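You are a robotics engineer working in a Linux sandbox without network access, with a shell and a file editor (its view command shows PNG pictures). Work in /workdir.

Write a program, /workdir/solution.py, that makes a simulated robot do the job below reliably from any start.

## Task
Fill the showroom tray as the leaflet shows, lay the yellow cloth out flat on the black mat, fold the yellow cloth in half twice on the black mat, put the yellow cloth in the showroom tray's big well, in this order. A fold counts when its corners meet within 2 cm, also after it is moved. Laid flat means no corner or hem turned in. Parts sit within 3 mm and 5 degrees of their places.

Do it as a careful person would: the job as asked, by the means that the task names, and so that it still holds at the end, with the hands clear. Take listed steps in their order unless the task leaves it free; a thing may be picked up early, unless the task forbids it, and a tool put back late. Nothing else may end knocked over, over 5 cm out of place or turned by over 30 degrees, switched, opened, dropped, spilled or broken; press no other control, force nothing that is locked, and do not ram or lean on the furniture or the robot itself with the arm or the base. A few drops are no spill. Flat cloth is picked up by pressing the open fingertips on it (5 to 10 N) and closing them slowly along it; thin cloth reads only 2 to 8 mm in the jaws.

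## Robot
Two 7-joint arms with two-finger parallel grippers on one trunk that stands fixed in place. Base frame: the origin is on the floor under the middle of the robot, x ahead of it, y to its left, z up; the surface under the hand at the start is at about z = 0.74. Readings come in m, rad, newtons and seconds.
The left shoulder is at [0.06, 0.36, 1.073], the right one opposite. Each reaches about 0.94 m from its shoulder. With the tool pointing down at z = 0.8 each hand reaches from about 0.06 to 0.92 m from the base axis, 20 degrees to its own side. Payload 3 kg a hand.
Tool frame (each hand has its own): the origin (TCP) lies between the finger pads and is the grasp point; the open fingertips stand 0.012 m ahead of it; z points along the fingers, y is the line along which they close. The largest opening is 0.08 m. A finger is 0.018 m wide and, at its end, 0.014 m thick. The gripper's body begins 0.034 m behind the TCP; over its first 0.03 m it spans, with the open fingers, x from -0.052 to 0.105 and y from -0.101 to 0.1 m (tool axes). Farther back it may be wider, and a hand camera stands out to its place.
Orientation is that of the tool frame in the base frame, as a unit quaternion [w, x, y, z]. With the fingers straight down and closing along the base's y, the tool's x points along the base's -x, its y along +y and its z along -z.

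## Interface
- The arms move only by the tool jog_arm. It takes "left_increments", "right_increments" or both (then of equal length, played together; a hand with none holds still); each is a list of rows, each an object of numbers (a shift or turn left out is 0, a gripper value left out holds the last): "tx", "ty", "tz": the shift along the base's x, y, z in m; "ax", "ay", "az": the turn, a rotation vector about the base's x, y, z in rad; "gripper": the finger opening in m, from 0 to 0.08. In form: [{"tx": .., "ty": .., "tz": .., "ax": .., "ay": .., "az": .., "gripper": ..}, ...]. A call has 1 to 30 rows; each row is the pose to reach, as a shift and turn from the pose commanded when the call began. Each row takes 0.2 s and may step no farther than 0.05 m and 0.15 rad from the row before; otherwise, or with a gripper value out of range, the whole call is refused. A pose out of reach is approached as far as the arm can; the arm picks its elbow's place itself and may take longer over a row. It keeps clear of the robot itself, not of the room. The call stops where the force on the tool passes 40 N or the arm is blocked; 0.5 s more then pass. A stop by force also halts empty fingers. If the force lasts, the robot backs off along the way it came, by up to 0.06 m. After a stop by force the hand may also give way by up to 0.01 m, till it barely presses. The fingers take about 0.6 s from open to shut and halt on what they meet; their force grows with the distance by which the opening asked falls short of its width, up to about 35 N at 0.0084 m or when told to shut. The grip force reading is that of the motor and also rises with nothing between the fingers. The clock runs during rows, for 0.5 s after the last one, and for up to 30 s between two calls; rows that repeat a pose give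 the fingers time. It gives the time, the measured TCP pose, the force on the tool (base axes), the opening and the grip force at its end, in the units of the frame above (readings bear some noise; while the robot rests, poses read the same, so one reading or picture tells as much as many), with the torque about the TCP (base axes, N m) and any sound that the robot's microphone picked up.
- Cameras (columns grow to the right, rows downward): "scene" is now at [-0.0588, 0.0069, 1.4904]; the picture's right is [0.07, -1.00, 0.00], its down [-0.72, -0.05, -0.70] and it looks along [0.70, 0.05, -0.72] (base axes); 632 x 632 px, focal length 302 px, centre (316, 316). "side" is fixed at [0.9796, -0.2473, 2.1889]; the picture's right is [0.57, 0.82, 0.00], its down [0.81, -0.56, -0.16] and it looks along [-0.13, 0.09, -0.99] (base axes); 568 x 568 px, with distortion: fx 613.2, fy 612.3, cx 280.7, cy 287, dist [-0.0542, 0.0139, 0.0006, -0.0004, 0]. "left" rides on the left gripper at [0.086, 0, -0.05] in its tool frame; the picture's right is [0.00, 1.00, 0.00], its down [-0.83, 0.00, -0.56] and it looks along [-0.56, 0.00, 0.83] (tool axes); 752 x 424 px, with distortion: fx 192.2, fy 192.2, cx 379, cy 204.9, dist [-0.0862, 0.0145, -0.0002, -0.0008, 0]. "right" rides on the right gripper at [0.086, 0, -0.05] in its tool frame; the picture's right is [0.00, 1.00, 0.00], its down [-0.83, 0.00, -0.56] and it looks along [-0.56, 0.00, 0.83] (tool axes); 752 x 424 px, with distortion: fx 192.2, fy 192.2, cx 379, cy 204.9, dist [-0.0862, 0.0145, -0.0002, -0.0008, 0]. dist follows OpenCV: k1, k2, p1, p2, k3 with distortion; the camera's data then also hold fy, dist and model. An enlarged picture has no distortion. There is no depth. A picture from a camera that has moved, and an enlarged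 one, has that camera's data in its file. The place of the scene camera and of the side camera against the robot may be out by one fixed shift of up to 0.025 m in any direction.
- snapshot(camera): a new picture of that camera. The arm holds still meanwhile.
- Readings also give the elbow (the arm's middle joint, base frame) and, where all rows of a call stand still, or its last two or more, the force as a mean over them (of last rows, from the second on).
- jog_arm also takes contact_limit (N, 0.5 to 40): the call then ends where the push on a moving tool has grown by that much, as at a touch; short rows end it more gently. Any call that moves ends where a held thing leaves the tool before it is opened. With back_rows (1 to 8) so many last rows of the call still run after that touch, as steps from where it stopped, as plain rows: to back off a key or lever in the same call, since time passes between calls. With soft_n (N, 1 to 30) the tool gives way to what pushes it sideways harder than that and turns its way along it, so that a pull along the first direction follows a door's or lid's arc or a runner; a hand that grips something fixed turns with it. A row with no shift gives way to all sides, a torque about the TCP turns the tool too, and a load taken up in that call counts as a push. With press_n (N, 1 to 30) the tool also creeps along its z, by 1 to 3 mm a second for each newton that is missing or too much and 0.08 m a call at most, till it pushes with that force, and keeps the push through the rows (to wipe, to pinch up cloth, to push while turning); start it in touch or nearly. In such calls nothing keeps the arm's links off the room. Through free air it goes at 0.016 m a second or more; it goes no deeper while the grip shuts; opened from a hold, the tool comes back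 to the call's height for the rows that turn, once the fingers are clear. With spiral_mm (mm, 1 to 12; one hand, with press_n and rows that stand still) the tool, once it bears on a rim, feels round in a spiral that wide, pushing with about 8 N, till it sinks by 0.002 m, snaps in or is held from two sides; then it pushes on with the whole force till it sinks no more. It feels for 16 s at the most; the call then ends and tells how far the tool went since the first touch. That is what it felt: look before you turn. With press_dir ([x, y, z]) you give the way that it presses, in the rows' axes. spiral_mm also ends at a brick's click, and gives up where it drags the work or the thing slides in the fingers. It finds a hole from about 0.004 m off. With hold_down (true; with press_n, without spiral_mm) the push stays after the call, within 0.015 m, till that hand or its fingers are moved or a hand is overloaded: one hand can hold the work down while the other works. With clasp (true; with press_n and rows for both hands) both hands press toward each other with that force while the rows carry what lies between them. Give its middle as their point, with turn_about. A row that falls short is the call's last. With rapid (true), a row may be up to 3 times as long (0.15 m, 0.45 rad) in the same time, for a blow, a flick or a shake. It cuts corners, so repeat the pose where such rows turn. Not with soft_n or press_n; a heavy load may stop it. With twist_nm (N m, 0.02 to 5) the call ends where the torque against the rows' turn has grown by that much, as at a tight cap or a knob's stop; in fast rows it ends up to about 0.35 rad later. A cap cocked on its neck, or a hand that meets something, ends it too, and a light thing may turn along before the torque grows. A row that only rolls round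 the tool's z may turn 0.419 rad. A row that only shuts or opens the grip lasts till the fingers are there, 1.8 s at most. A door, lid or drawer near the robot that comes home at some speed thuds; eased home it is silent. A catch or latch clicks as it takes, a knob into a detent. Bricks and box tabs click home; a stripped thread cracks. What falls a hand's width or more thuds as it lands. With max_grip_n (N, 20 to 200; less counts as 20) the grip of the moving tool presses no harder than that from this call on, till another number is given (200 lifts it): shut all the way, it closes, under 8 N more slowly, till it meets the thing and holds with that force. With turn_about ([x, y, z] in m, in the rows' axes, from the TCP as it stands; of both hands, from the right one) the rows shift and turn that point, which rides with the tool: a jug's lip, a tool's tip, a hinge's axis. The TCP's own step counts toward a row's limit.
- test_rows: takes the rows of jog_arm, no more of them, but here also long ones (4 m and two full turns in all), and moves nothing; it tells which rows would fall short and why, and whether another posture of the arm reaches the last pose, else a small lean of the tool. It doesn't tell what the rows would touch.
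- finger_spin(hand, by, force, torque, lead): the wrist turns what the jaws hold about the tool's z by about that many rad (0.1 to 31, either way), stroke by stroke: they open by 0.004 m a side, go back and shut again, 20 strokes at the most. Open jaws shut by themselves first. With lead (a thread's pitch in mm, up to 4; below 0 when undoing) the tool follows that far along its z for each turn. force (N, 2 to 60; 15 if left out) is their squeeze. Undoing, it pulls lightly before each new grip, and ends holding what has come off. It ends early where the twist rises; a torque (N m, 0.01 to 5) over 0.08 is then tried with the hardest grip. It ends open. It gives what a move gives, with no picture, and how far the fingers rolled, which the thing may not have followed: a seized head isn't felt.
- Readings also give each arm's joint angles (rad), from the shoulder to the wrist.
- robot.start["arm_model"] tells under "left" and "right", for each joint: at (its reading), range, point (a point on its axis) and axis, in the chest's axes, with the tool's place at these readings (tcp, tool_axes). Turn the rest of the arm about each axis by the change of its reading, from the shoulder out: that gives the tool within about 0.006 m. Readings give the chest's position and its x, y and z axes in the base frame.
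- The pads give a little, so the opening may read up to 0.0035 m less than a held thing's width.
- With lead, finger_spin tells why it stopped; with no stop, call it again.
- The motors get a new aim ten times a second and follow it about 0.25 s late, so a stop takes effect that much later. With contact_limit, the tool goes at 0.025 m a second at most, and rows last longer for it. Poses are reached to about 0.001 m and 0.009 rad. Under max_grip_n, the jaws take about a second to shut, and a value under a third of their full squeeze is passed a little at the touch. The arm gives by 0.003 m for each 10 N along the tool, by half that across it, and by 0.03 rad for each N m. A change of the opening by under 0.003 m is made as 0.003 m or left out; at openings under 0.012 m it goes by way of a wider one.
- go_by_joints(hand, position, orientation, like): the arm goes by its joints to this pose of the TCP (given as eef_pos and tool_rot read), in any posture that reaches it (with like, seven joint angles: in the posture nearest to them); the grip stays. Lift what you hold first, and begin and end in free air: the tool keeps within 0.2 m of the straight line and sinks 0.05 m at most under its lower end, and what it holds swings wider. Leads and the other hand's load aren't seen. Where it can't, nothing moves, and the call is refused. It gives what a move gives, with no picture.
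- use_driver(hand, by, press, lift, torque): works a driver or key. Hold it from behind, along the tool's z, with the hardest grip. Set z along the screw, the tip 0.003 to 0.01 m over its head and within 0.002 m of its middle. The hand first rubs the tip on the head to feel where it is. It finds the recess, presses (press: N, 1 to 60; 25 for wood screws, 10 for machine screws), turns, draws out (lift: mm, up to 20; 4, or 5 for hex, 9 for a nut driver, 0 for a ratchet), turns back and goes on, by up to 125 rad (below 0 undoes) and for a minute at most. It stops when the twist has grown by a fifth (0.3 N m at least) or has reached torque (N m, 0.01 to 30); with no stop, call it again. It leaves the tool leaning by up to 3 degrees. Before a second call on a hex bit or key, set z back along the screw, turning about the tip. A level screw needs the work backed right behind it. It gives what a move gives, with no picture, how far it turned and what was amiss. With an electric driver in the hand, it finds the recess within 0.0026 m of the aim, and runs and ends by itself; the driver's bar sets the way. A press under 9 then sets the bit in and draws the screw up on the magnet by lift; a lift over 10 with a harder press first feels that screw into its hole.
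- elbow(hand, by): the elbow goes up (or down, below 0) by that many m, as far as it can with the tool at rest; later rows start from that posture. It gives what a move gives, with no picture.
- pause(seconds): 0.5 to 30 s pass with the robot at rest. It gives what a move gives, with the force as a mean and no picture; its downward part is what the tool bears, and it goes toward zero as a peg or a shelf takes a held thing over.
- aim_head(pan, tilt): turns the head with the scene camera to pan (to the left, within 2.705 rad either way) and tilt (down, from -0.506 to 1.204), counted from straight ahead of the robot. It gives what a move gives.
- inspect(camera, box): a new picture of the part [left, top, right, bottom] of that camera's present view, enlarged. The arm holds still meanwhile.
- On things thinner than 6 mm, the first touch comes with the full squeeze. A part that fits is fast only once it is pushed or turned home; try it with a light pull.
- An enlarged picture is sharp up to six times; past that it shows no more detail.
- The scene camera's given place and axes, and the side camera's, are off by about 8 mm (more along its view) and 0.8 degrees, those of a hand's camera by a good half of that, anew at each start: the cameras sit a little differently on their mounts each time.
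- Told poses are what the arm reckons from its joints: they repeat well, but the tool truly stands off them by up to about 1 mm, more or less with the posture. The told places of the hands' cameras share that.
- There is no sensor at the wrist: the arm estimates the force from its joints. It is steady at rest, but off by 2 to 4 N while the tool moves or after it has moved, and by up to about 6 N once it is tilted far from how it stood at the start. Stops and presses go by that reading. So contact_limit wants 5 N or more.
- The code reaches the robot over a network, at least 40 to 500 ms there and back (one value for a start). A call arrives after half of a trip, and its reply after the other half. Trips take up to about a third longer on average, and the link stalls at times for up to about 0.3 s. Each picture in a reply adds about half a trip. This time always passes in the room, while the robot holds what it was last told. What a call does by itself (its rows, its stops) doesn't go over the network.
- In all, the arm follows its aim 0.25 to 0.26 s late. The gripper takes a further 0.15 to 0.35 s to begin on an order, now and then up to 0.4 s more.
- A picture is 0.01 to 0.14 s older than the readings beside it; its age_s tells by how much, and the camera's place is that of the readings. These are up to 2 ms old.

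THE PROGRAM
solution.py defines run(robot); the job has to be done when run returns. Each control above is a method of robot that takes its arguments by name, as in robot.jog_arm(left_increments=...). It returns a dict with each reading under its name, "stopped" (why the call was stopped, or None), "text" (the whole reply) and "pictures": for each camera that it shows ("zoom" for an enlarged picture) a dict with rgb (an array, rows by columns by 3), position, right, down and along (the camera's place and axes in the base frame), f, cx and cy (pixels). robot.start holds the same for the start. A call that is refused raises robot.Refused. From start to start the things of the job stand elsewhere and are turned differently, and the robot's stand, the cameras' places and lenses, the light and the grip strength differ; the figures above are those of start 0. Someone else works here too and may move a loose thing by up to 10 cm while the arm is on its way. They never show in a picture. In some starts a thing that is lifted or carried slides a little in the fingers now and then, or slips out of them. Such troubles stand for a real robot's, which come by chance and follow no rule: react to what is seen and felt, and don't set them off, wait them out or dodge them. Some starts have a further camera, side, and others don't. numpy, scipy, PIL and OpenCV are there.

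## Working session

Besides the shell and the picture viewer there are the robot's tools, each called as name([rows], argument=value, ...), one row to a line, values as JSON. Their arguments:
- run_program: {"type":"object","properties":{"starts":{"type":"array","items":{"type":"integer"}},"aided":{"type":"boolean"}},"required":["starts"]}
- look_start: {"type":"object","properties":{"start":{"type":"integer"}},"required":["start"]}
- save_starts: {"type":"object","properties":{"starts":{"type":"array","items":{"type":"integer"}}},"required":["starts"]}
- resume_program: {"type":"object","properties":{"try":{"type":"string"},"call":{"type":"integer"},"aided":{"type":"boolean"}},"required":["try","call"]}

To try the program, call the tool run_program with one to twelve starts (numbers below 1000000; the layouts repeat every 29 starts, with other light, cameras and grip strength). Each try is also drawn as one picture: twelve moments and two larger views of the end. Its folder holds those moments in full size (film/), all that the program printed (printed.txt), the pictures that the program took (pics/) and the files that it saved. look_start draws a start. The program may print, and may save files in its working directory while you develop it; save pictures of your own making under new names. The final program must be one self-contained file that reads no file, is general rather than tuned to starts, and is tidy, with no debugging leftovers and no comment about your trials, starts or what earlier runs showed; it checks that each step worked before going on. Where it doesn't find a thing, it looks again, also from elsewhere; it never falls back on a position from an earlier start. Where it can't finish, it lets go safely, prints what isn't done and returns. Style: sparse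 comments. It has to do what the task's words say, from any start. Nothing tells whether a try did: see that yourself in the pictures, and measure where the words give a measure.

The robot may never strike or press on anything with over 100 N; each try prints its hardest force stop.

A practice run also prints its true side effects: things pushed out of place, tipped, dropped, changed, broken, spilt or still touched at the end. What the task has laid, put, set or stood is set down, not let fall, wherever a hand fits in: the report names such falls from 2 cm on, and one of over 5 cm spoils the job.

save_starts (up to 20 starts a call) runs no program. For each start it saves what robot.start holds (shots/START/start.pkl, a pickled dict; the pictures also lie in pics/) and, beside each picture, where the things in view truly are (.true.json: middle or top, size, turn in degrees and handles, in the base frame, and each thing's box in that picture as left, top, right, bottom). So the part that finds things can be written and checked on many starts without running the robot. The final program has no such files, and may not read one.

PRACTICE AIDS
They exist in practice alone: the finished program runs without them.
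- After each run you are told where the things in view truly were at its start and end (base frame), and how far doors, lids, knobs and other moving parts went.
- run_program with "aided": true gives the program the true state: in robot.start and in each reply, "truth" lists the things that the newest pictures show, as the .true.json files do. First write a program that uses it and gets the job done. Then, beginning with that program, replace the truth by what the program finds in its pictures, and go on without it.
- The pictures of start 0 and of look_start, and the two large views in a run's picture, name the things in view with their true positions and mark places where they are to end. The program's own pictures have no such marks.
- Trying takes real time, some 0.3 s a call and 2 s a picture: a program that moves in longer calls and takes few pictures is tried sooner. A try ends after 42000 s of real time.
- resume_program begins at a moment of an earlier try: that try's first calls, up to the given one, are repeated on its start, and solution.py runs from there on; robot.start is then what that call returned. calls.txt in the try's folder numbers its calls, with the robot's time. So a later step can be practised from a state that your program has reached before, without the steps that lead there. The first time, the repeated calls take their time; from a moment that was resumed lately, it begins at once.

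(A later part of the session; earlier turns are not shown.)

View /workdir/runs/022_start70/sheet.png

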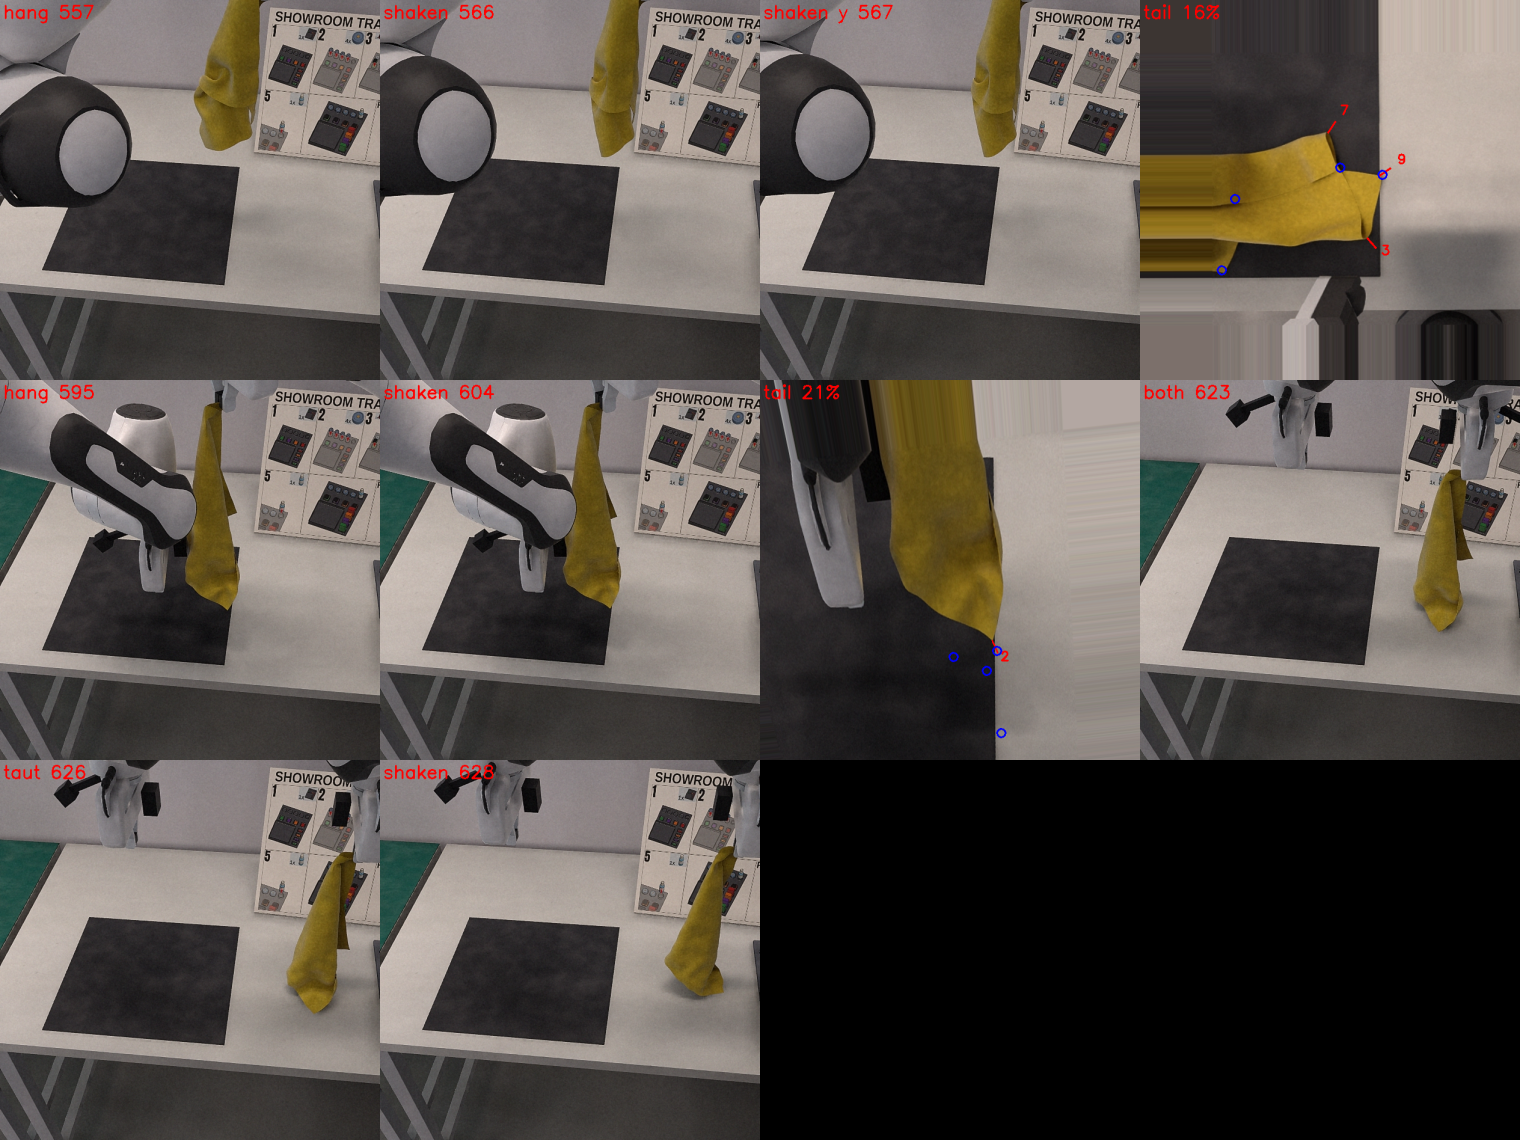

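```bash
cd /workdir && wc -l src/*.py dev/*.py && cat src/a_core.py
```

```text
   323 src/a_core.py
   442 src/b_see.py
   306 src/c_room.py
   444 src/d_tray.py
   102 src/e_cloth.py
    13 src/f_main.py
    69 dev/base.py
    12 dev/bases.py
     2 dev/bases_data.py
    30 dev/c1.py
    36 dev/dbg.py
    48 dev/e1.py
    26 dev/e10.py
    34 dev/e2.py
    26 dev/e3.py
    28 dev/e4.py
    10 dev/e5.py
    24 dev/e6.py
    21 dev/e7.py
    30 dev/e8.py
    26 dev/e9.py
    15 dev/exp.py
    68 dev/hooks.py
    23 dev/m_fall.py
    11 dev/m_tray.py
    15 dev/mont.py
    32 dev/off.py
    19 dev/res.py
    10 dev/summ.py
    50 dev/t1.py
    16 dev/t10.py
    24 dev/t11.py
    14 dev/t12.py
    14 dev/t13.py
    10 dev/t14.py
    12 dev/t15.py
    13 dev/t16.py
    23 dev/t17.py
    21 dev/t18.py
    44 dev/t19.py
    16 dev/t2.py
    13 dev/t20.py
    14 dev/t21.py
    10 dev/t22.py
    33 dev/t3.py
    26 dev/t4.py
    30 dev/t5.py
    15 dev/t6.py
    25 dev/t7.py
    15 dev/t8.py
    11 dev/t9.py
     7 dev/truth.py
     9 dev/vw.py
  2710 total
"""Fill the showroom tray, lay the cloth flat, fold it twice and put it in the big well."""
import collections
import copy
import itertools
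import math

import cv2
import numpy as np
from scipy import ndimage, optimize
from scipy.spatial.transform import Rotation

UP = np.array([0.0, 0.0, 1.0])
TIP = 0.012


class Trouble(Exception):
    """A step failed and could not be made good."""


def norm(v):
    return float(np.linalg.norm(v))


def unit(v):
    return np.asarray(v, float) / max(norm(v), 1e-12)


def wrap(a, period=2 * math.pi):
    return (a + period / 2) % period - period / 2


def heading(v):
    return math.atan2(v[1], v[0])


def along(a):
    return np.array([math.cos(a), math.sin(a)])


def perp(v):
    return np.array([-v[1], v[0]])


def at(xy, z):
    return np.array([xy[0], xy[1], z], float)


def lattice(*axes):
    return np.array(list(itertools.product(*axes)), float)


def rot_z(a):
    c, s = math.cos(a), math.sin(a)
    return np.array([[c, -s, 0], [s, c, 0], [0, 0, 1.0]])


def rot_vec(v):
    return cv2.Rodrigues(np.asarray(v, float))[0]


def tool_rot(angles):
    """Yaw of the camera side, pitch of the fingers toward that side, roll along the jaws."""
    euler = np.reshape(angles, (-1, 3)) * [1, -1, 1] + [0, 0, math.pi]
    return Rotation.from_euler('ZYX', euler).as_matrix().reshape(*np.shape(angles), 3)


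def row_count(change, speed):
    return max(1, math.ceil(max(norm(change[:3]) / (0.2 * speed), np.abs(change[3:]).sum() / 0.135)))


def raised(pose, by):
    return pose + np.array([0, 0, by, 0, 0, 0])


def level(pose, z):
    return raised(pose, z - pose[2])


def tool_angles(rot, near_yaw):
    yaw = math.atan2(rot[1, 0], rot[0, 0])
    return np.array([near_yaw + wrap(yaw - near_yaw), math.asin(np.clip(rot[2, 0], -1, 1)),
                     math.atan2(-rot[2, 1], -rot[2, 2])])


# ---------------------------------------------------------------- arms

class Arm:
    def __init__(self, rig, name):
        self.rig, self.name = rig, name
        self.side = 1 if name == 'left' else -1
        model = rig.robot.start['arm_model'][name]
        points = np.array(model['point'])
        self.shoulder = points[0] + rig.robot.start['chest position']
        self.stretch = norm(points[3] - points[0]) + norm(points[4] - points[3])
        tool_z = np.array(model['tool_axes'])[:, 2]
        hand = np.array(model['tcp']) - points[5]
        self.hand_length = abs(float(hand @ tool_z))
        self.hand_offset = math.sqrt(hand @ hand - self.hand_length ** 2)
        self.angles = np.array([self.side * math.pi, 0, 0])
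        self.opening = 0.08

    def read(self, key):
        return self.rig.last[f'{self.name}_{key}']

    @property
    def pos(self):
        return np.array(self.read('eef_pos'))

    @property
    def rot(self):
        w, x, y, z = self.read('tool_rot')
        return Rotation.from_quat([x, y, z, w]).as_matrix()

    @property
    def width(self):
        return self.read('grip_width')

    @property
    def pose(self):
        return np.r_[self.pos, self.angles]

    @property
    def lost(self):
        """Whether the last move ended because the held thing left this hand."""
        reason = self.rig.last['stopped'] or ''
        return 'left the tool' in reason and f'{self.name} hand' in reason

    def azimuth(self, p):
        out = np.asarray(p)[..., :2] - self.shoulder[:2]
        return np.arctan2(out[..., 1], out[..., 0])

    def wrist(self, poses):
        axis = tool_rot(poses[..., 3:])[..., 2]
        back = poses[..., :3] - self.hand_length * axis
        out = back - self.shoulder
        out = out - (out * axis).sum(-1, keepdims=True) * axis
        return back - self.hand_offset * out / np.linalg.norm(out, axis=-1, keepdims=True)

    def slack(self, poses):
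        """Reach to spare at these poses (position and angles), in m; below 0 also past the wrist's range."""
        poses = np.asarray(poses, float)
        turn = self.side * (poses[..., 3] - self.azimuth(poses))
        spare = self.stretch - np.linalg.norm(self.wrist(poses) - self.shoulder, axis=-1)
        return np.where((turn < -0.35) | (turn > 5.0), -1.0, spare)

    def unwrap(self, poses):
        """The same poses, their yaws turned into the wrist's range."""
        poses = np.array(poses, float)
        azimuth = self.azimuth(poses)
        poses[..., 3] = azimuth + self.side * ((self.side * (poses[..., 3] - azimuth) + 0.8) % (2 * math.pi) - 0.8)
        return poses

    def settle(self, pose):
        """Go to a pose in free air by the joints, into the plain elbow-up posture."""
        p, angles, azimuth = pose[:3], pose[3:], self.azimuth(pose)
        x, y, z, w = Rotation.from_matrix(tool_rot(angles)).as_quat()
        like = [-self.side * azimuth, 0.6, 0, 1.6, 0, 1.0, self.side * (angles[0] - azimuth) - math.pi]
        reply = self.rig.robot.go_by_joints(hand=self.name, position=[float(v) for v in p],
                                            orientation=[w, x, y, z], like=[float(v) for v in like])
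        self.angles = np.array(angles, float)
        self.rig.note(reply)

    def go(self, *stops, **options):
        return self.rig.go({self: stops}, **options)

    def grip(self, opening, rows=3, **options):
        self.opening = opening
        return self.rig.jog({self: [{'gripper': opening}] * rows}, **options)


class Rig:
    def __init__(self, robot):
        self.robot = robot
        self.last = robot.start
        self.left, self.right = Arm(self, 'left'), Arm(self, 'right')
        self.arms = (self.left, self.right)
        self.note(robot.start)
        self.head = Camera(self, 'scene')
        for arm in self.arms:
            arm.camera = Camera(self, arm.name, arm)

    def note(self, reply):
        self.last = reply
        for arm in self.arms:
            arm.angles = tool_angles(arm.rot, arm.angles[0])
        return reply

    def other(self, arm):
        return self.left if arm is self.right else self.right

    def jog(self, rows, **options):
        return self.note(self.robot.jog_arm(**{f'{a.name}_increments': r for a, r in rows.items()}, **options))

    def pause(self, seconds):
        self.note(self.robot.pause(seconds=seconds))

    def go(self, stops, speed=0.22, opening=None, **options):
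        """Move each arm through its poses, in step with the other; tell whether they got there."""
        path = {arm: [arm.pose] for arm in stops}
        for ends in zip(*stops.values()):
            count = max(row_count(end - path[arm][-1], speed) for arm, end in zip(stops, ends))
            for arm, end in zip(stops, ends):
                path[arm] += list(np.linspace(path[arm][-1], end, count + 1)[1:])
        total = len(next(iter(path.values()))) - 1
        done = 0
        while done < total:
            count = min(30, total - done)
            while any(abs(path[a][done + k][3] - path[a][done][3]) > 2.6 for a in path for k in range(count + 1)):
                count -= 1
            rows = {arm: self.rows(arm, path[arm][done:done + count + 1], opening) for arm in path}
            reply = self.jog(rows, **options)
            if reply['stopped'] or 'out of reach' in reply['text']:
                return False
            done += count
        return True

    @staticmethod
    def rows(arm, poses, opening):
        p0, r0 = arm.pos, arm.rot
        shift_lag = poses[0][:3] - p0
        turn_lag = Rotation.from_matrix(tool_rot(poses[0][3:]) @ r0.T).as_rotvec()
        if opening is not None:
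            arm.opening = opening
        rows = []
        for k, pose in enumerate(poses[1:], 1):
            caught = min(1.0, k * 0.004 / max(norm(shift_lag), 1e-9), k * 0.01 / max(norm(turn_lag), 1e-9))
            shift = pose[:3] - p0 - (1 - caught) * shift_lag
            turn = Rotation.from_matrix(tool_rot(pose[3:]) @ r0.T @ rot_vec((caught - 1) * turn_lag)).as_rotvec()
            row = dict(zip(('tx', 'ty', 'tz', 'ax', 'ay', 'az'), map(float, np.r_[shift, turn])))
            if opening is not None:
                row['gripper'] = float(opening)
            rows.append(row)
        return rows


# ---------------------------------------------------------------- cameras

class View:
    """One picture; its camera's told place is corrected by that camera's mount error."""

    def __init__(self, data, camera):
        self.rgb, self.camera = data['rgb'], camera
        self.told_pos = np.array(data['position'], float)
        u, _, vt = np.linalg.svd(np.array([data['right'], data['down'], data['along']], float).T)
        self.told_rot = u @ vt
        self.focal = np.array([data['f'], data.get('fy', data['f'])])
        self.centre = np.array([data['cx'], data['cy']]) - 0.5
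        self.dist = np.array(data['dist'], float) if 'dist' in data else None
        self.size = np.array(self.rgb.shape[1::-1])
        self.hands = {arm.name: (arm.pos, arm.rot, arm.width) for arm in camera.rig.arms}
        self.tints = {}

    def pose(self):
        mount = self.camera.mount
        return self.told_pos + self.told_rot @ mount[:3], self.told_rot @ rot_vec(mount[3:])

    @property
    def eye(self):
        return self.pose()[0]

    def project(self, points):
        pos, rot = self.pose()
        q = (np.asarray(points, float) - pos) @ rot
        xy = q[..., :2] / np.maximum(q[..., 2:], 1e-3)
        if self.dist is not None:
            k1, k2, p1, p2, k3 = self.dist
            x, y = xy[..., 0], xy[..., 1]
            r2 = x * x + y * y
            k = 1 + r2 * (k1 + r2 * (k2 + r2 * k3))
            xy = np.stack([x * k + 2 * p1 * x * y + p2 * (r2 + 2 * x * x),
                           y * k + p1 * (r2 + 2 * y * y) + 2 * p2 * x * y], -1)
        return xy * self.focal + self.centre

    def rays(self, pixels):
        pixels = np.asarray(pixels, float)
        xy = ((pixels - self.centre) / self.focal).reshape(-1, 1, 2)
        if self.dist is not None:
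            xy = cv2.undistortPointsIter(xy, np.eye(3), self.dist, None, None,
                                         (cv2.TERM_CRITERIA_COUNT, 30, 0))
        return (np.c_[xy.reshape(-1, 2), np.ones(len(xy))] @ self.pose()[1].T).reshape(*pixels.shape[:-1], 3)

    def on_plane(self, pixels, z):
        pos, rays = self.eye, self.rays(pixels)
        return pos + rays * (z - pos[2]) / rays[..., 2:]

    def sees(self, pixels, margin=0):
        return np.all((pixels >= margin) & (pixels <= self.size - 1 - margin), -1)


class Camera:
    def __init__(self, rig, name, arm=None):
        self.rig, self.name, self.arm = rig, name, arm
        self.mount = np.zeros(6)
        self.gain = np.ones(3)
        pictures = rig.robot.start['pictures']
        self.whole = View(pictures[name], self) if name in pictures else None

    def snap(self):
        self.whole = View(self.rig.robot.snapshot(camera=self.name)['pictures'][self.name], self)
        return self.whole

    def expected(self):
        """The last whole view, moved to where the camera is now."""
        view = copy.copy(self.whole or self.snap())
        if self.arm:
            pos, rot, _ = view.hands[self.name]
            turn = self.arm.rot @ rot.T
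            view.told_pos, view.told_rot = self.arm.pos + turn @ (view.told_pos - pos), turn @ view.told_rot
        return view

    def zoom(self, points):
        """An enlarged picture that holds these points."""
        view = self.expected()
        pixels = np.clip(view.project(np.reshape(points, (-1, 3))), 0, view.size)
        half = np.maximum(np.ptp(pixels, axis=0) / 2, view.size / 14)
        middle = np.clip((pixels.max(0) + pixels.min(0)) / 2, view.size / 14, view.size * 13 / 14)
        box = np.r_[np.maximum(middle - half, 0), np.minimum(middle + half, view.size)]
        reply = self.rig.robot.inspect(camera=self.name, box=[int(v) for v in box])
        return View(reply['pictures']['zoom'], self)


def cube(centre, half):
    return np.asarray(centre) + np.array(list(itertools.product((-1, 1), repeat=3))) * half
```

```bash
cd /workdir && cat src/c_room.py && cat src/e_cloth.py src/f_main.py
```

```text
# ---------------------------------------------------------------- what is where, and ways through it

STOCK = [(PACK, colour) for colour in ORDER] + [(WATCH, colour) for colour in ORDER] + \
    [(CHARGER, 'blue')] * 4 + [(BOTTLE, 'sky')]
LENS_PLACE = np.array([0.086, 0, -0.05])
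LENS_AXIS = np.array([-0.56, 0, 0.83])
LEAFLET_END, WALL = 0.45, -0.32


def walls(centre, half, radius, height):
    points = skin((*half, 0), radius)
    return np.unique(points[rim_distance(points[:, :2], half, radius) > -0.001], axis=0) + at(centre, height)


TRAY_SKIN = np.concatenate([lattice(np.linspace(-0.087, 0.25, 21), np.linspace(-0.168, 0.088, 16), [0]),
                            walls((0, 0), (0.087, 0.089), 0, 0.02), walls(RINGS[4], (0.017, 0.017), 0.017, 0.013),
                            *(walls(slot, (0.014, 0.022), 0, 0.013) for slot in SLOTS.values())])

# low and high corners of the boxes that make up one half of the hand, in its own frame
BODY = np.array([[[-0.052, 0, -0.126], [0.034, 0.101, -0.034]], [[0, 0, -0.086], [0.105, 0.028, -0.034]],
                 [[-0.058, 0, -0.24], [0.058, 0.058, -0.105]]])
FINGER = np.array([[[-0.009, 0, -0.002], [0.009, 0.015, TIP]], [[-0.0105, 0, -0.016], [0.0105, 0.02, -0.002]],
                   [[-0.0105, 0, -0.034], [0.0105, 0.028, -0.016]]])
BODY_CORNERS = np.concatenate([lattice(box[:, 0], box[1, 1] * np.array([-1, 1]), box[:, 2]) for box in BODY])


def box_gap(points, low, high):
    gaps = [np.maximum(low[k] - points[..., k], points[..., k] - high[k]) for k in range(3)]
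    return np.maximum(np.maximum(gaps[0], gaps[1]), gaps[2])


class Room:
    def __init__(self, rig):
        self.rig = rig
        self.table = 0.74
        self.tray = self.leaflet = self.mat = None
        self.parts = []

    # -- free space

    def off_mat(self, xy):
        return rim_distance((xy - self.mat.pos[:2]) @ self.mat.rot[:2, :2], MAT.half, 0)

    def off_tray(self, xy):
        return rim_distance((xy - self.tray.pos[:2]) @ self.tray.rot[:2, :2] - PLATE_MIDDLE, PLATE_HALF, 0)

    def floor(self, xy):
        return self.table + TRAY_FLOOR * (self.off_tray(xy) < 0)

    def clearance(self, points):
        """How far these points keep from the table, and from the leaflet and the wall by the tray."""
        gap = points[..., 2] - self.table - 0.002
        if self.leaflet:
            foot, normal = self.leaflet
            side = points[..., 1] - foot[1]
            gap = np.min([gap, np.maximum((points - foot) @ normal, side - LEAFLET_END), side - WALL], axis=0)
        return gap

    def gaps(self, arm, poses, opening, parts, load=None):
        """For each pose, how far the hand and its load keep from each of the parts, and (None) from the rest."""
        poses = np.asarray(poses, float).reshape(-1, 6)
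        rots, wrist = tool_rot(poses[:, 3:]), arm.wrist(poses)
        corners = poses[:, None, :3] + BODY_CORNERS @ rots.transpose(0, 2, 1)
        rest = np.minimum(self.clearance(corners).min(1), self.clearance(wrist) - 0.07) - 0.005
        skins = {part: part.world(part.kind.skin) for part in parts}
        skins[None] = self.tray.world(TRAY_SKIN) if self.tray else np.zeros((1, 3))
        low, high = poses[:, :3].min(0) - [0.25, 0.25, 0.12], poses[:, :3].max(0) + 0.25
        gaps = {}
        for owner, points in skins.items():
            points = points[((points > low) & (points < high)).all(1)]
            local = ((points - poses[:, None, :3]) @ rots).astype(np.float32)
            gap = np.linalg.norm(points[::4] - wrist[:, None], axis=-1).min(1, initial=1) - 0.07
            if load:
                gap = np.minimum(gap, box_gap((local - load.pos) @ load.rot, -load.kind.half, load.kind.half).min(1, initial=1))
            local[..., 1] = np.abs(local[..., 1])
            for box in np.r_[BODY, FINGER + [0, opening / 2, 0]].astype(np.float32):
                wide = 0.003 * bool(owner and owner.kind.tall and box[0, 2] < -0.05)
                gap = np.minimum(gap, box_gap(local, *box).min(1, initial=1) - wide)
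            gaps[owner] = gap
        gaps[None] = np.minimum(gaps[None], rest)
        return gaps

    def gap(self, arm, poses, opening, parts=None, load=None):
        apart = np.linalg.norm(np.reshape(poses, (-1, 6))[:, :2] - self.rig.other(arm).pos[:2], axis=1) - 0.24
        return np.min([apart, *self.gaps(arm, poses, opening, self.parts if parts is None else parts, load).values()], axis=0)

    def route(self, arm, start, end, heights, *shape):
        """Stops from over the start to over the end, at the first of these heights that has a free way."""
        vias = lattice(np.arange(0.55, 0.9, 0.05), (start[1] + end[1]) / 2 + np.arange(-0.25, 0.26, 0.05), [0])[:, :2]
        detour = np.linalg.norm(vias - start[:2], axis=1) + np.linalg.norm(vias - end[:2], axis=1)
        for z in heights:
            a, b = level(start, z), level(end, z)
            ways = [[a, b]]
            for via in vias[np.argsort(detour)][:25]:
                ways += [[a, np.r_[via, z, (a[3:] + b[3:]) / 2], b], [a, np.r_[via, a[2:]], np.r_[via, b[2:]], b]]
            needed = min(0.008, self.gap(arm, [a, b], *shape).min() - 0.001)
            spare = min(0.008, arm.slack([a, b]).min() - 0.002)
            if needed < 0.001:
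                continue
            for way in ways:
                poses = np.concatenate([np.linspace(p, q, 1 + row_count(q - p, 0.05)) for p, q in zip(way, way[1:])])
                if arm.slack(poses).min() >= spare and all(self.gap(arm, some, *shape).min() >= needed
                                                           for some in (poses[::5], poses)):
                    return way
        return None

    def travel(self, arm, end, opening=None):
        """Take the empty hand over everything to this pose."""
        self.untwist(arm)
        z = max(min(arm.pos[2], end[2]), self.table + 0.11)
        way = self.route(arm, arm.pose, end, (z, z + 0.05, z + 0.1), opening or arm.opening)
        if way is None:
            return False
        if arm.pos[2] < way[0][2] - 0.002:
            if not arm.go(way[0]):
                return False
        return arm.go(*way[1:-1], *([way[-1]] if end[2] < way[-1][2] - 0.002 else []), end, opening=opening)

    def untwist(self, arm):
        """Bring a shoulder or wrist that has wound itself up back into the plain posture."""
        joints = arm.read('joint angles')
        if abs(joints[2]) > 1.2 or abs(joints[4]) > 1.6 or arm.angles[1] > 1:
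            high = level(arm.pose, max(arm.pos[2], self.table + 0.24))
            arm.go(high)
            high[:2], high[4:] = arm.shoulder[:2] + 0.62 * along(arm.azimuth(high)), 0
            try:
                arm.settle(high)
            except self.rig.robot.Refused:
                pass

    def berth(self, arm):
        return np.array([0.6, 0.55 if arm.side > 0 else self.tray.pos[1] - 0.06, self.table + 0.24])

    def park(self, arm):
        end = np.r_[self.berth(arm), 0, 0, 0]
        end[3] = arm.azimuth(end) + arm.side * np.clip(arm.side * (arm.angles[0] - arm.azimuth(arm.pos)), 0, 4.5)
        if norm(arm.pos - end[:3]) > 0.02:
            self.travel(arm, end)

    # -- looking

    def aim(self, arm, target, eyes, opening=None, yaws=np.arange(24) * math.pi / 12):
        """Put the hand's camera at the first of these places from which it can face the target."""
        for eye in eyes:
            angles = lattice(yaws, (0, 0.2, 0.4, 0.6, 0.75), [0])
            rots = tool_rot(angles)
            poses = arm.unwrap(np.c_[eye - rots @ LENS_PLACE, angles])
            off = np.arccos(np.clip(rots @ LENS_AXIS @ unit(target - eye), -1, 1))
            good = (off < 0.3) & (arm.slack(poses) > 0.012) & (poses[:, 2] > self.table + 0.1) & \
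                (self.gap(arm, poses, 0.08) > 0.008)
            cost = np.where(good, off + 0.15 * np.abs(poses[:, 3] - arm.angles[0]), np.inf)
            if good.any() and self.travel(arm, poses[np.argmin(cost)], opening):
                return True
        return False

    def look_down(self, arm, spot, half, height=0.3):
        target = at(spot, self.table)
        back = at(unit(arm.shoulder[:2] - target[:2]), 0)
        if self.aim(arm, target, [target + height * UP + back * d for d in (0, 0.05, 0.1, 0.18, 0.26)], opening=0.08):
            return [arm.camera.zoom(cube(target, [half, half, 0]))]
        return []

    def find_tray(self):
        """Find the tray, and from several sides of it the right camera's mount error."""
        rig, arm = self.rig, self.rig.right
        balance(rig.head.whole or rig.head.snap())
        self.park(rig.left)
        for spot in ((0.74, -0.33), (0.72, -0.15), (0.6, -0.4), (0.7, 0.05)):
            self.aim(arm, at(spot, self.table), [at(spot, self.table + 0.32) - [0.1, 0, 0]])
            balance(arm.camera.snap())
            self.tray = find_tray(arm.camera.whole, self.table, tray_kind(FLOORS.values()))
            if self.tray:
                break
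        else:
            raise Trouble('the tray was not found')
        self.tray.pos[2] = self.table + TRAY_FLOOR
        self.leaflet = self.tray.world([0.255, 0, 0]), self.tray.rot @ [-0.9, 0, 0.44]
        views = [arm.camera.whole]
        self.tray.pos[2] = self.touch(arm, self.tray.world([0, -0.02, 0]), self.tray.yaw - math.pi / 2)
        self.table = self.tray.pos[2] - TRAY_FLOOR
        row = self.tray.world(at((POCKETS['red'] + POCKETS['green']) / 2, 0))
        for turn, out in ((0, 0.03), (-1, 0.12), (-2, 0.12), (-2, -0.01), (-3, 0.1)):
            yaw = self.tray.yaw + turn * math.pi / 2
            eye = row + at(out * along(yaw), 0.18)
            if self.aim(arm, row, [eye - [back, 0, 0] for back in (0, 0.02, 0.05)], yaws=yaw + np.array([0, -0.3, 0.3])):
                views.append(arm.camera.zoom(self.tray.world(np.concatenate([e[0] for e in FLOORS.values()])) +
                                             cube([0, 0, 0], 0.012)[:, None]))
        fit([self.tray], views, cameras=[arm.camera], reaches=(0.012, 0.012, 0.008, 0.005, 0.003, 0.002, 0.001, 0.001))
        if self.tray.support < 0.7:
            raise Trouble('the tray could not be measured')

    def follow_tray(self, riders):
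        """Measure the tray again; if it has slid, the riders go along with it."""
        arm, old = self.rig.right, copy.copy(self.tray)
        covered = {part.colour for part in self.parts if part.kind is WATCH and self.off_tray(part.pos[:2]) < 0}
        seen = copy.copy(old)
        seen.kind = tray_kind([PLATE] + [FLOORS[colour] for colour in ORDER if colour not in covered])
        views = self.look_down(arm, old.world(at(PLATE_MIDDLE, 0))[:2], 0.18)
        fit([seen], views, self.parts, reaches=(0.012, 0.008, 0.005, 0.003, 0.002, 0.001))
        if seen.support < 0.5:
            seen = find_tray(arm.camera.snap(), self.table, seen.kind)
            if seen is None:
                raise Trouble('the tray was lost from sight')
            seen.pos[2] = old.pos[2]
            fit([seen], views, reaches=(0.005, 0.003, 0.002, 0.001))
        note('tray', seen, old)
        if np.linalg.norm(seen.world(PLATE[0]) - old.world(PLATE[0]), axis=1).max() > 0.0015:
            for thing in [self.tray, *riders]:
                thing.pos, thing.rot = seen.world((thing.pos - old.pos) @ old.rot), seen.rot @ old.rot.T @ thing.rot

    def touch(self, arm, spot, yaw):
        """The height of the surface at this spot, by feel."""
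        pose = arm.unwrap(np.r_[spot + (TIP + 0.035) * UP, yaw, 0, 0])
        self.travel(arm, pose, 0.04)
        arm.go(raised(pose, -0.027), speed=0.025, contact_limit=6)
        for _ in range(3):
            before = arm.pos[2]
            arm.grip(0.04, rows=6, press_n=6)
            if before - arm.pos[2] < 0.002:
                break
        height = arm.pos[2] - TIP
        arm.go(raised(pose, 0.05), opening=0.08)
        return height

    def find_leaflet(self):
        arm, views = self.rig.right, []
        for side in (-0.1, 0.02, -0.04, 0.1):
            if self.aim(arm, self.tray.world([0.1, side, 0]), [self.tray.world([0.1, side, 0.28])],
                        yaws=self.tray.yaw + np.array([-1.3, 1.3])):
                views.append(arm.camera.snap())
            found = len(views) > 1 and find_leaflet(views[-2:], self.tray, self.table)
            if found:
                self.leaflet = found
                return

    def survey(self, wanted, near=()):
        """Find the wanted parts afresh: near these places, then beside the tray, then all over the table."""
        origin = self.tray.pos[:2]
        rounds = [[xy + side for xy in near for side in ((0.04, 0.03), (-0.04, -0.03))],
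                  origin + [(0.17, 0.17), (0.15, 0.32), (0.05, 0.34), (-0.05, 0.33), (-0.03, 0.17)],
                  origin + [(0.07, 0.2), (0, 0), (0.17, -0.02), (0.07, -0.12), (0, 0.46), (0.18, 0.44), (0.1, 0.6)]]
        wanted, views, spots = list(wanted), [], []
        for stops in rounds:
            for spot in stops:
                views += self.look_over(spot)
                spots.append(spot)
            for kind, colour in dict.fromkeys(wanted * bool(views)):
                box = np.min(spots, axis=0) - 0.13, np.max(spots, axis=0) + 0.13
                for part in find_parts(kind, colour, views, self.floor, box, self.parts, wanted.count((kind, colour))):
                    if part.fallen or part.support < 0.55 or \
                            sum(view.sees(view.project(part.world(kind.skin))).all() for view in views) < 1 + kind.tall:
                        views += self.look_over(part.pos[:2] + [0.02, 0]) + self.look_over(part.pos[:2] - [0.03, 0.03])
                        box = part.pos[:2] - 0.03, part.pos[:2] + 0.03
                        part = next(iter(find_parts(kind, colour, views[-2:], self.floor, box, self.parts)), None)
                    if part:
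                        if part.fallen and kind is PACK:
                            label_up(views, part)
                        self.parts.append(part)
                        wanted.remove((kind, colour))
            if not wanted:
                break
        for part in self.parts:
            seen = copy.copy(part)
            fit([seen], views, [other for other in self.parts if other is not part], reaches=(0.003, 0.002, 0.001))
            if seen.support > 0.5 and not part.placed:
                part.pos, part.rot = seen.pos, seen.rot
        return wanted

    def look_over(self, spot):
        """A view from above, by the right hand where it gets there."""
        for arm in self.rig.arms[::-1]:
            if norm(spot - arm.shoulder[:2]) < 0.93:
                self.park(self.rig.other(arm))
                views = self.look_down(arm, spot, 0.11)
                if views:
                    return views
        return []

    def calibrate(self):
        """Find the mount errors of the head's and the left hand's cameras from the parts."""
        rig = self.rig
        middle = np.mean([part.pos for part in self.parts], axis=0)
        self.park(rig.right)
        calibrate(rig.head, [rig.head.zoom([part.pos + cube([0, 0, 0], 0.04) for part in self.parts])],
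                  self.parts, self.floor)
        views = []
        target = at(middle[:2] + [-0.02, 0.06], self.table)
        for offset in ((-0.1, 0.1, 0.24), (0.02, 0.2, 0.22), (0, 0.04, 0.26)):
            back = at(unit(rig.left.shoulder[:2] - target[:2]), 0)
            if self.aim(rig.left, target, [target + offset + back * d for d in (0, 0.04, 0.08, 0.14)]):
                if not views:
                    balance(rig.left.camera.snap())
                views.append(rig.left.camera.zoom(cube(target, [0.12, 0.12, 0])))
        if views:
            calibrate(rig.left.camera, views, self.parts, self.floor)
        self.park(rig.left)

    def find_mat(self):
        rig, area = self.rig, self.tray.world([0.1, 0.57, -TRAY_FLOOR])
        self.mat = find_mat([rig.head.zoom(cube(area, [0.3, 0.35, 0]))], self.tray, self.table)
        if self.mat is None and self.look_down(rig.left, area[:2], 0.3):
            self.mat = find_mat([rig.left.camera.snap()], self.tray, self.table)
        if self.mat is None:
            raise Trouble('the mat was not found')


# ---------------------------------------------------------------- seeing the cloth

SIDE, CELL = 0.27, 0.001
Tip = collections.namedtuple('Tip', 'pos inward angle merit')


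class Outline:
    """The rim of the yellow area that a view shows on the table, anticlockwise in steps of a millimetre."""

    def __init__(self, view, z, middle, half):
        grid = mesh(middle - half, middle + half, CELL)
        pixels = view.project(np.dstack([grid, np.full(grid.shape[:2], z)]))
        shown = view.sees(pixels, 1) & (sample(hand_mask(view), pixels) == 0)
        mask = ((sample(tint(view, 'yellow'), pixels) > 0.5) & shown).astype(np.uint8)
        mask = cv2.morphologyEx(mask, cv2.MORPH_CLOSE, np.ones((3, 3), np.uint8))
        rims = cv2.findContours(mask, cv2.RETR_EXTERNAL, cv2.CHAIN_APPROX_NONE)[0]
        rim = max(rims, key=cv2.contourArea, default=np.zeros((1, 1, 2), np.int32))
        self.area = cv2.contourArea(rim) * CELL ** 2
        self.points, self.tips, self.whole = grid[rim[:, 0, 1], rim[:, 0, 0]], [], False
        if self.area < 0.002:
            return
        loop = np.r_[self.points, self.points[:1]]
        run = np.r_[0, np.cumsum(np.linalg.norm(np.diff(ndimage.gaussian_filter1d(loop, 1, axis=0), axis=0), axis=1))]
        self.points = np.stack([np.interp(np.arange(0, run[-1], CELL), run, loop[:, k]) for k in range(2)], -1)
        sure = ndimage.binary_erosion(shown, iterations=3)
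        self.open = sure[tuple(((self.points - grid[0, 0]) / CELL).round().astype(int).T)]
        self.whole = self.open.mean() > 0.98
        self.tips = [self.tip(k) for k in self.bends() if self.open[self.around(k, -12, 12)].all()]

    @property
    def middle(self):
        return (self.points.min(0) + self.points.max(0)) / 2

    def around(self, k, first, last):
        return np.arange(k + first, k + last + 1) % len(self.points)

    def bends(self):
        back, ahead = (np.roll(self.points, n, axis=0) - self.points for n in (14, -14))
        turn = np.arctan2(ahead[:, 0] * back[:, 1] - ahead[:, 1] * back[:, 0], -(ahead * back).sum(1))
        return np.flatnonzero((turn > 0.6) & (turn == ndimage.maximum_filter1d(turn, 25, mode='wrap')))

    def tip(self, k):
        """A bend of the rim, with a merit that tells how much it looks like one of the cloth's own corners."""
        sides, rough = [], 0.0
        for first, last in ((3, 28), (-28, -3)):
            points = self.points[self.around(k, first, last)]
            _, spread, axes = np.linalg.svd(points - points.mean(0))
            sides.append(axes[0] * np.sign(axes[0] @ (points.mean(0) - self.points[k])))
            rough += spread[1] / 5
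        angle = math.acos(np.clip(sides[0] @ sides[1], -1, 1))
        merit = math.exp(-((angle - QUARTER) / 0.3) ** 2 - (rough / 0.002) ** 2)
        return Tip(self.points[k], unit(sides[0] + sides[1]), angle, merit)


# ---------------------------------------------------------------- handling the cloth

class Hands:
    def __init__(self, room):
        self.room, self.rig = room, room.rig
        self.surface = room.table + 0.002
        self.where = room.mat.pos[:2]

    def look(self, arm, spot, half, height):
        views = self.room.look_down(arm, spot, half, height) or [self.rig.head.zoom(cube(at(spot, self.surface), [half, half, 0]))]
        return Outline(views[0], self.surface + 0.002, spot, 1.3 * half)

    def pose(self, arm, spot, across, spare=0.012):
        """The most upright pose with the fingertips on this spot and the jaws along that direction, or None."""
        yaw, pitch = lattice(heading(across) + np.array([QUARTER, -QUARTER]), (0, 0.15, 0.3, 0.45, 0.6)).T
        ahead = 0.006 * pitch * np.cos(pitch) - TIP * np.sin(pitch)
        poses = arm.unwrap(np.c_[spot[0] + ahead * np.cos(yaw), spot[1] + ahead * np.sin(yaw),
                                 self.surface + 0.0015 + 0.009 * np.sin(pitch) + TIP * np.cos(pitch), yaw, pitch, 0 * yaw])
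        turn = arm.side * (poses[:, 3] - arm.azimuth(spot))
        cost = np.where(arm.slack(poses) > spare, pitch + 0.1 * np.abs(turn - 2.0), np.inf)
        return poses[np.argmin(cost)] if np.isfinite(cost.min()) else None

    def press(self, arms, openings, force=7):
        for arm in arms:
            arm.opening = openings[-1]
        return self.rig.jog({arm: [{'gripper': float(w)} for w in openings] for arm in arms},
                            press_n=force, press_dir=[0, 0, -1], max_grip_n=200)

    def pinch(self, poses, opening=0.055):
        """From just above, press the open fingertips on the cloth and close them; tell whether all hands have it."""
        self.rig.go({arm: [raised(pose, 0.025)] for arm, pose in poses.items()}, opening=opening)
        self.rig.go({arm: [raised(pose, 0.003)] for arm, pose in poses.items()}, speed=0.04)
        self.press(poses, [opening] * 4)
        self.press(poses, np.r_[np.linspace(opening, 0, 11)[1:], 0, 0])
        self.rig.go({arm: [raised(arm.pose, 0.015)] for arm in poses}, speed=0.05)
        return all(map(self.holds, poses))

    @staticmethod
    def holds(arm):
        return 0.0008 < arm.width < 0.02

    def unpinch(self, arms, opening=0.05):
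        self.rig.go({arm: [level(arm.pose, self.surface + TIP + 0.004)] for arm in arms}, speed=0.04)
        self.press(arms, [0, 0, 0], 5)
        self.press(arms, np.r_[np.linspace(0.012, opening, 7), opening], 5)
        self.rig.go({arm: [raised(arm.pose, 0.02), raised(arm.pose, 0.1)] for arm in arms}, speed=0.1)


# ---------------------------------------------------------------- the job

def fill_tray(room):
    room.find_tray()
    room.find_leaflet()
    missing = room.survey(STOCK)
    if missing:
        raise Trouble('not all parts were found')
    room.calibrate()
    room.find_mat()
    Filler(room).fill()
```

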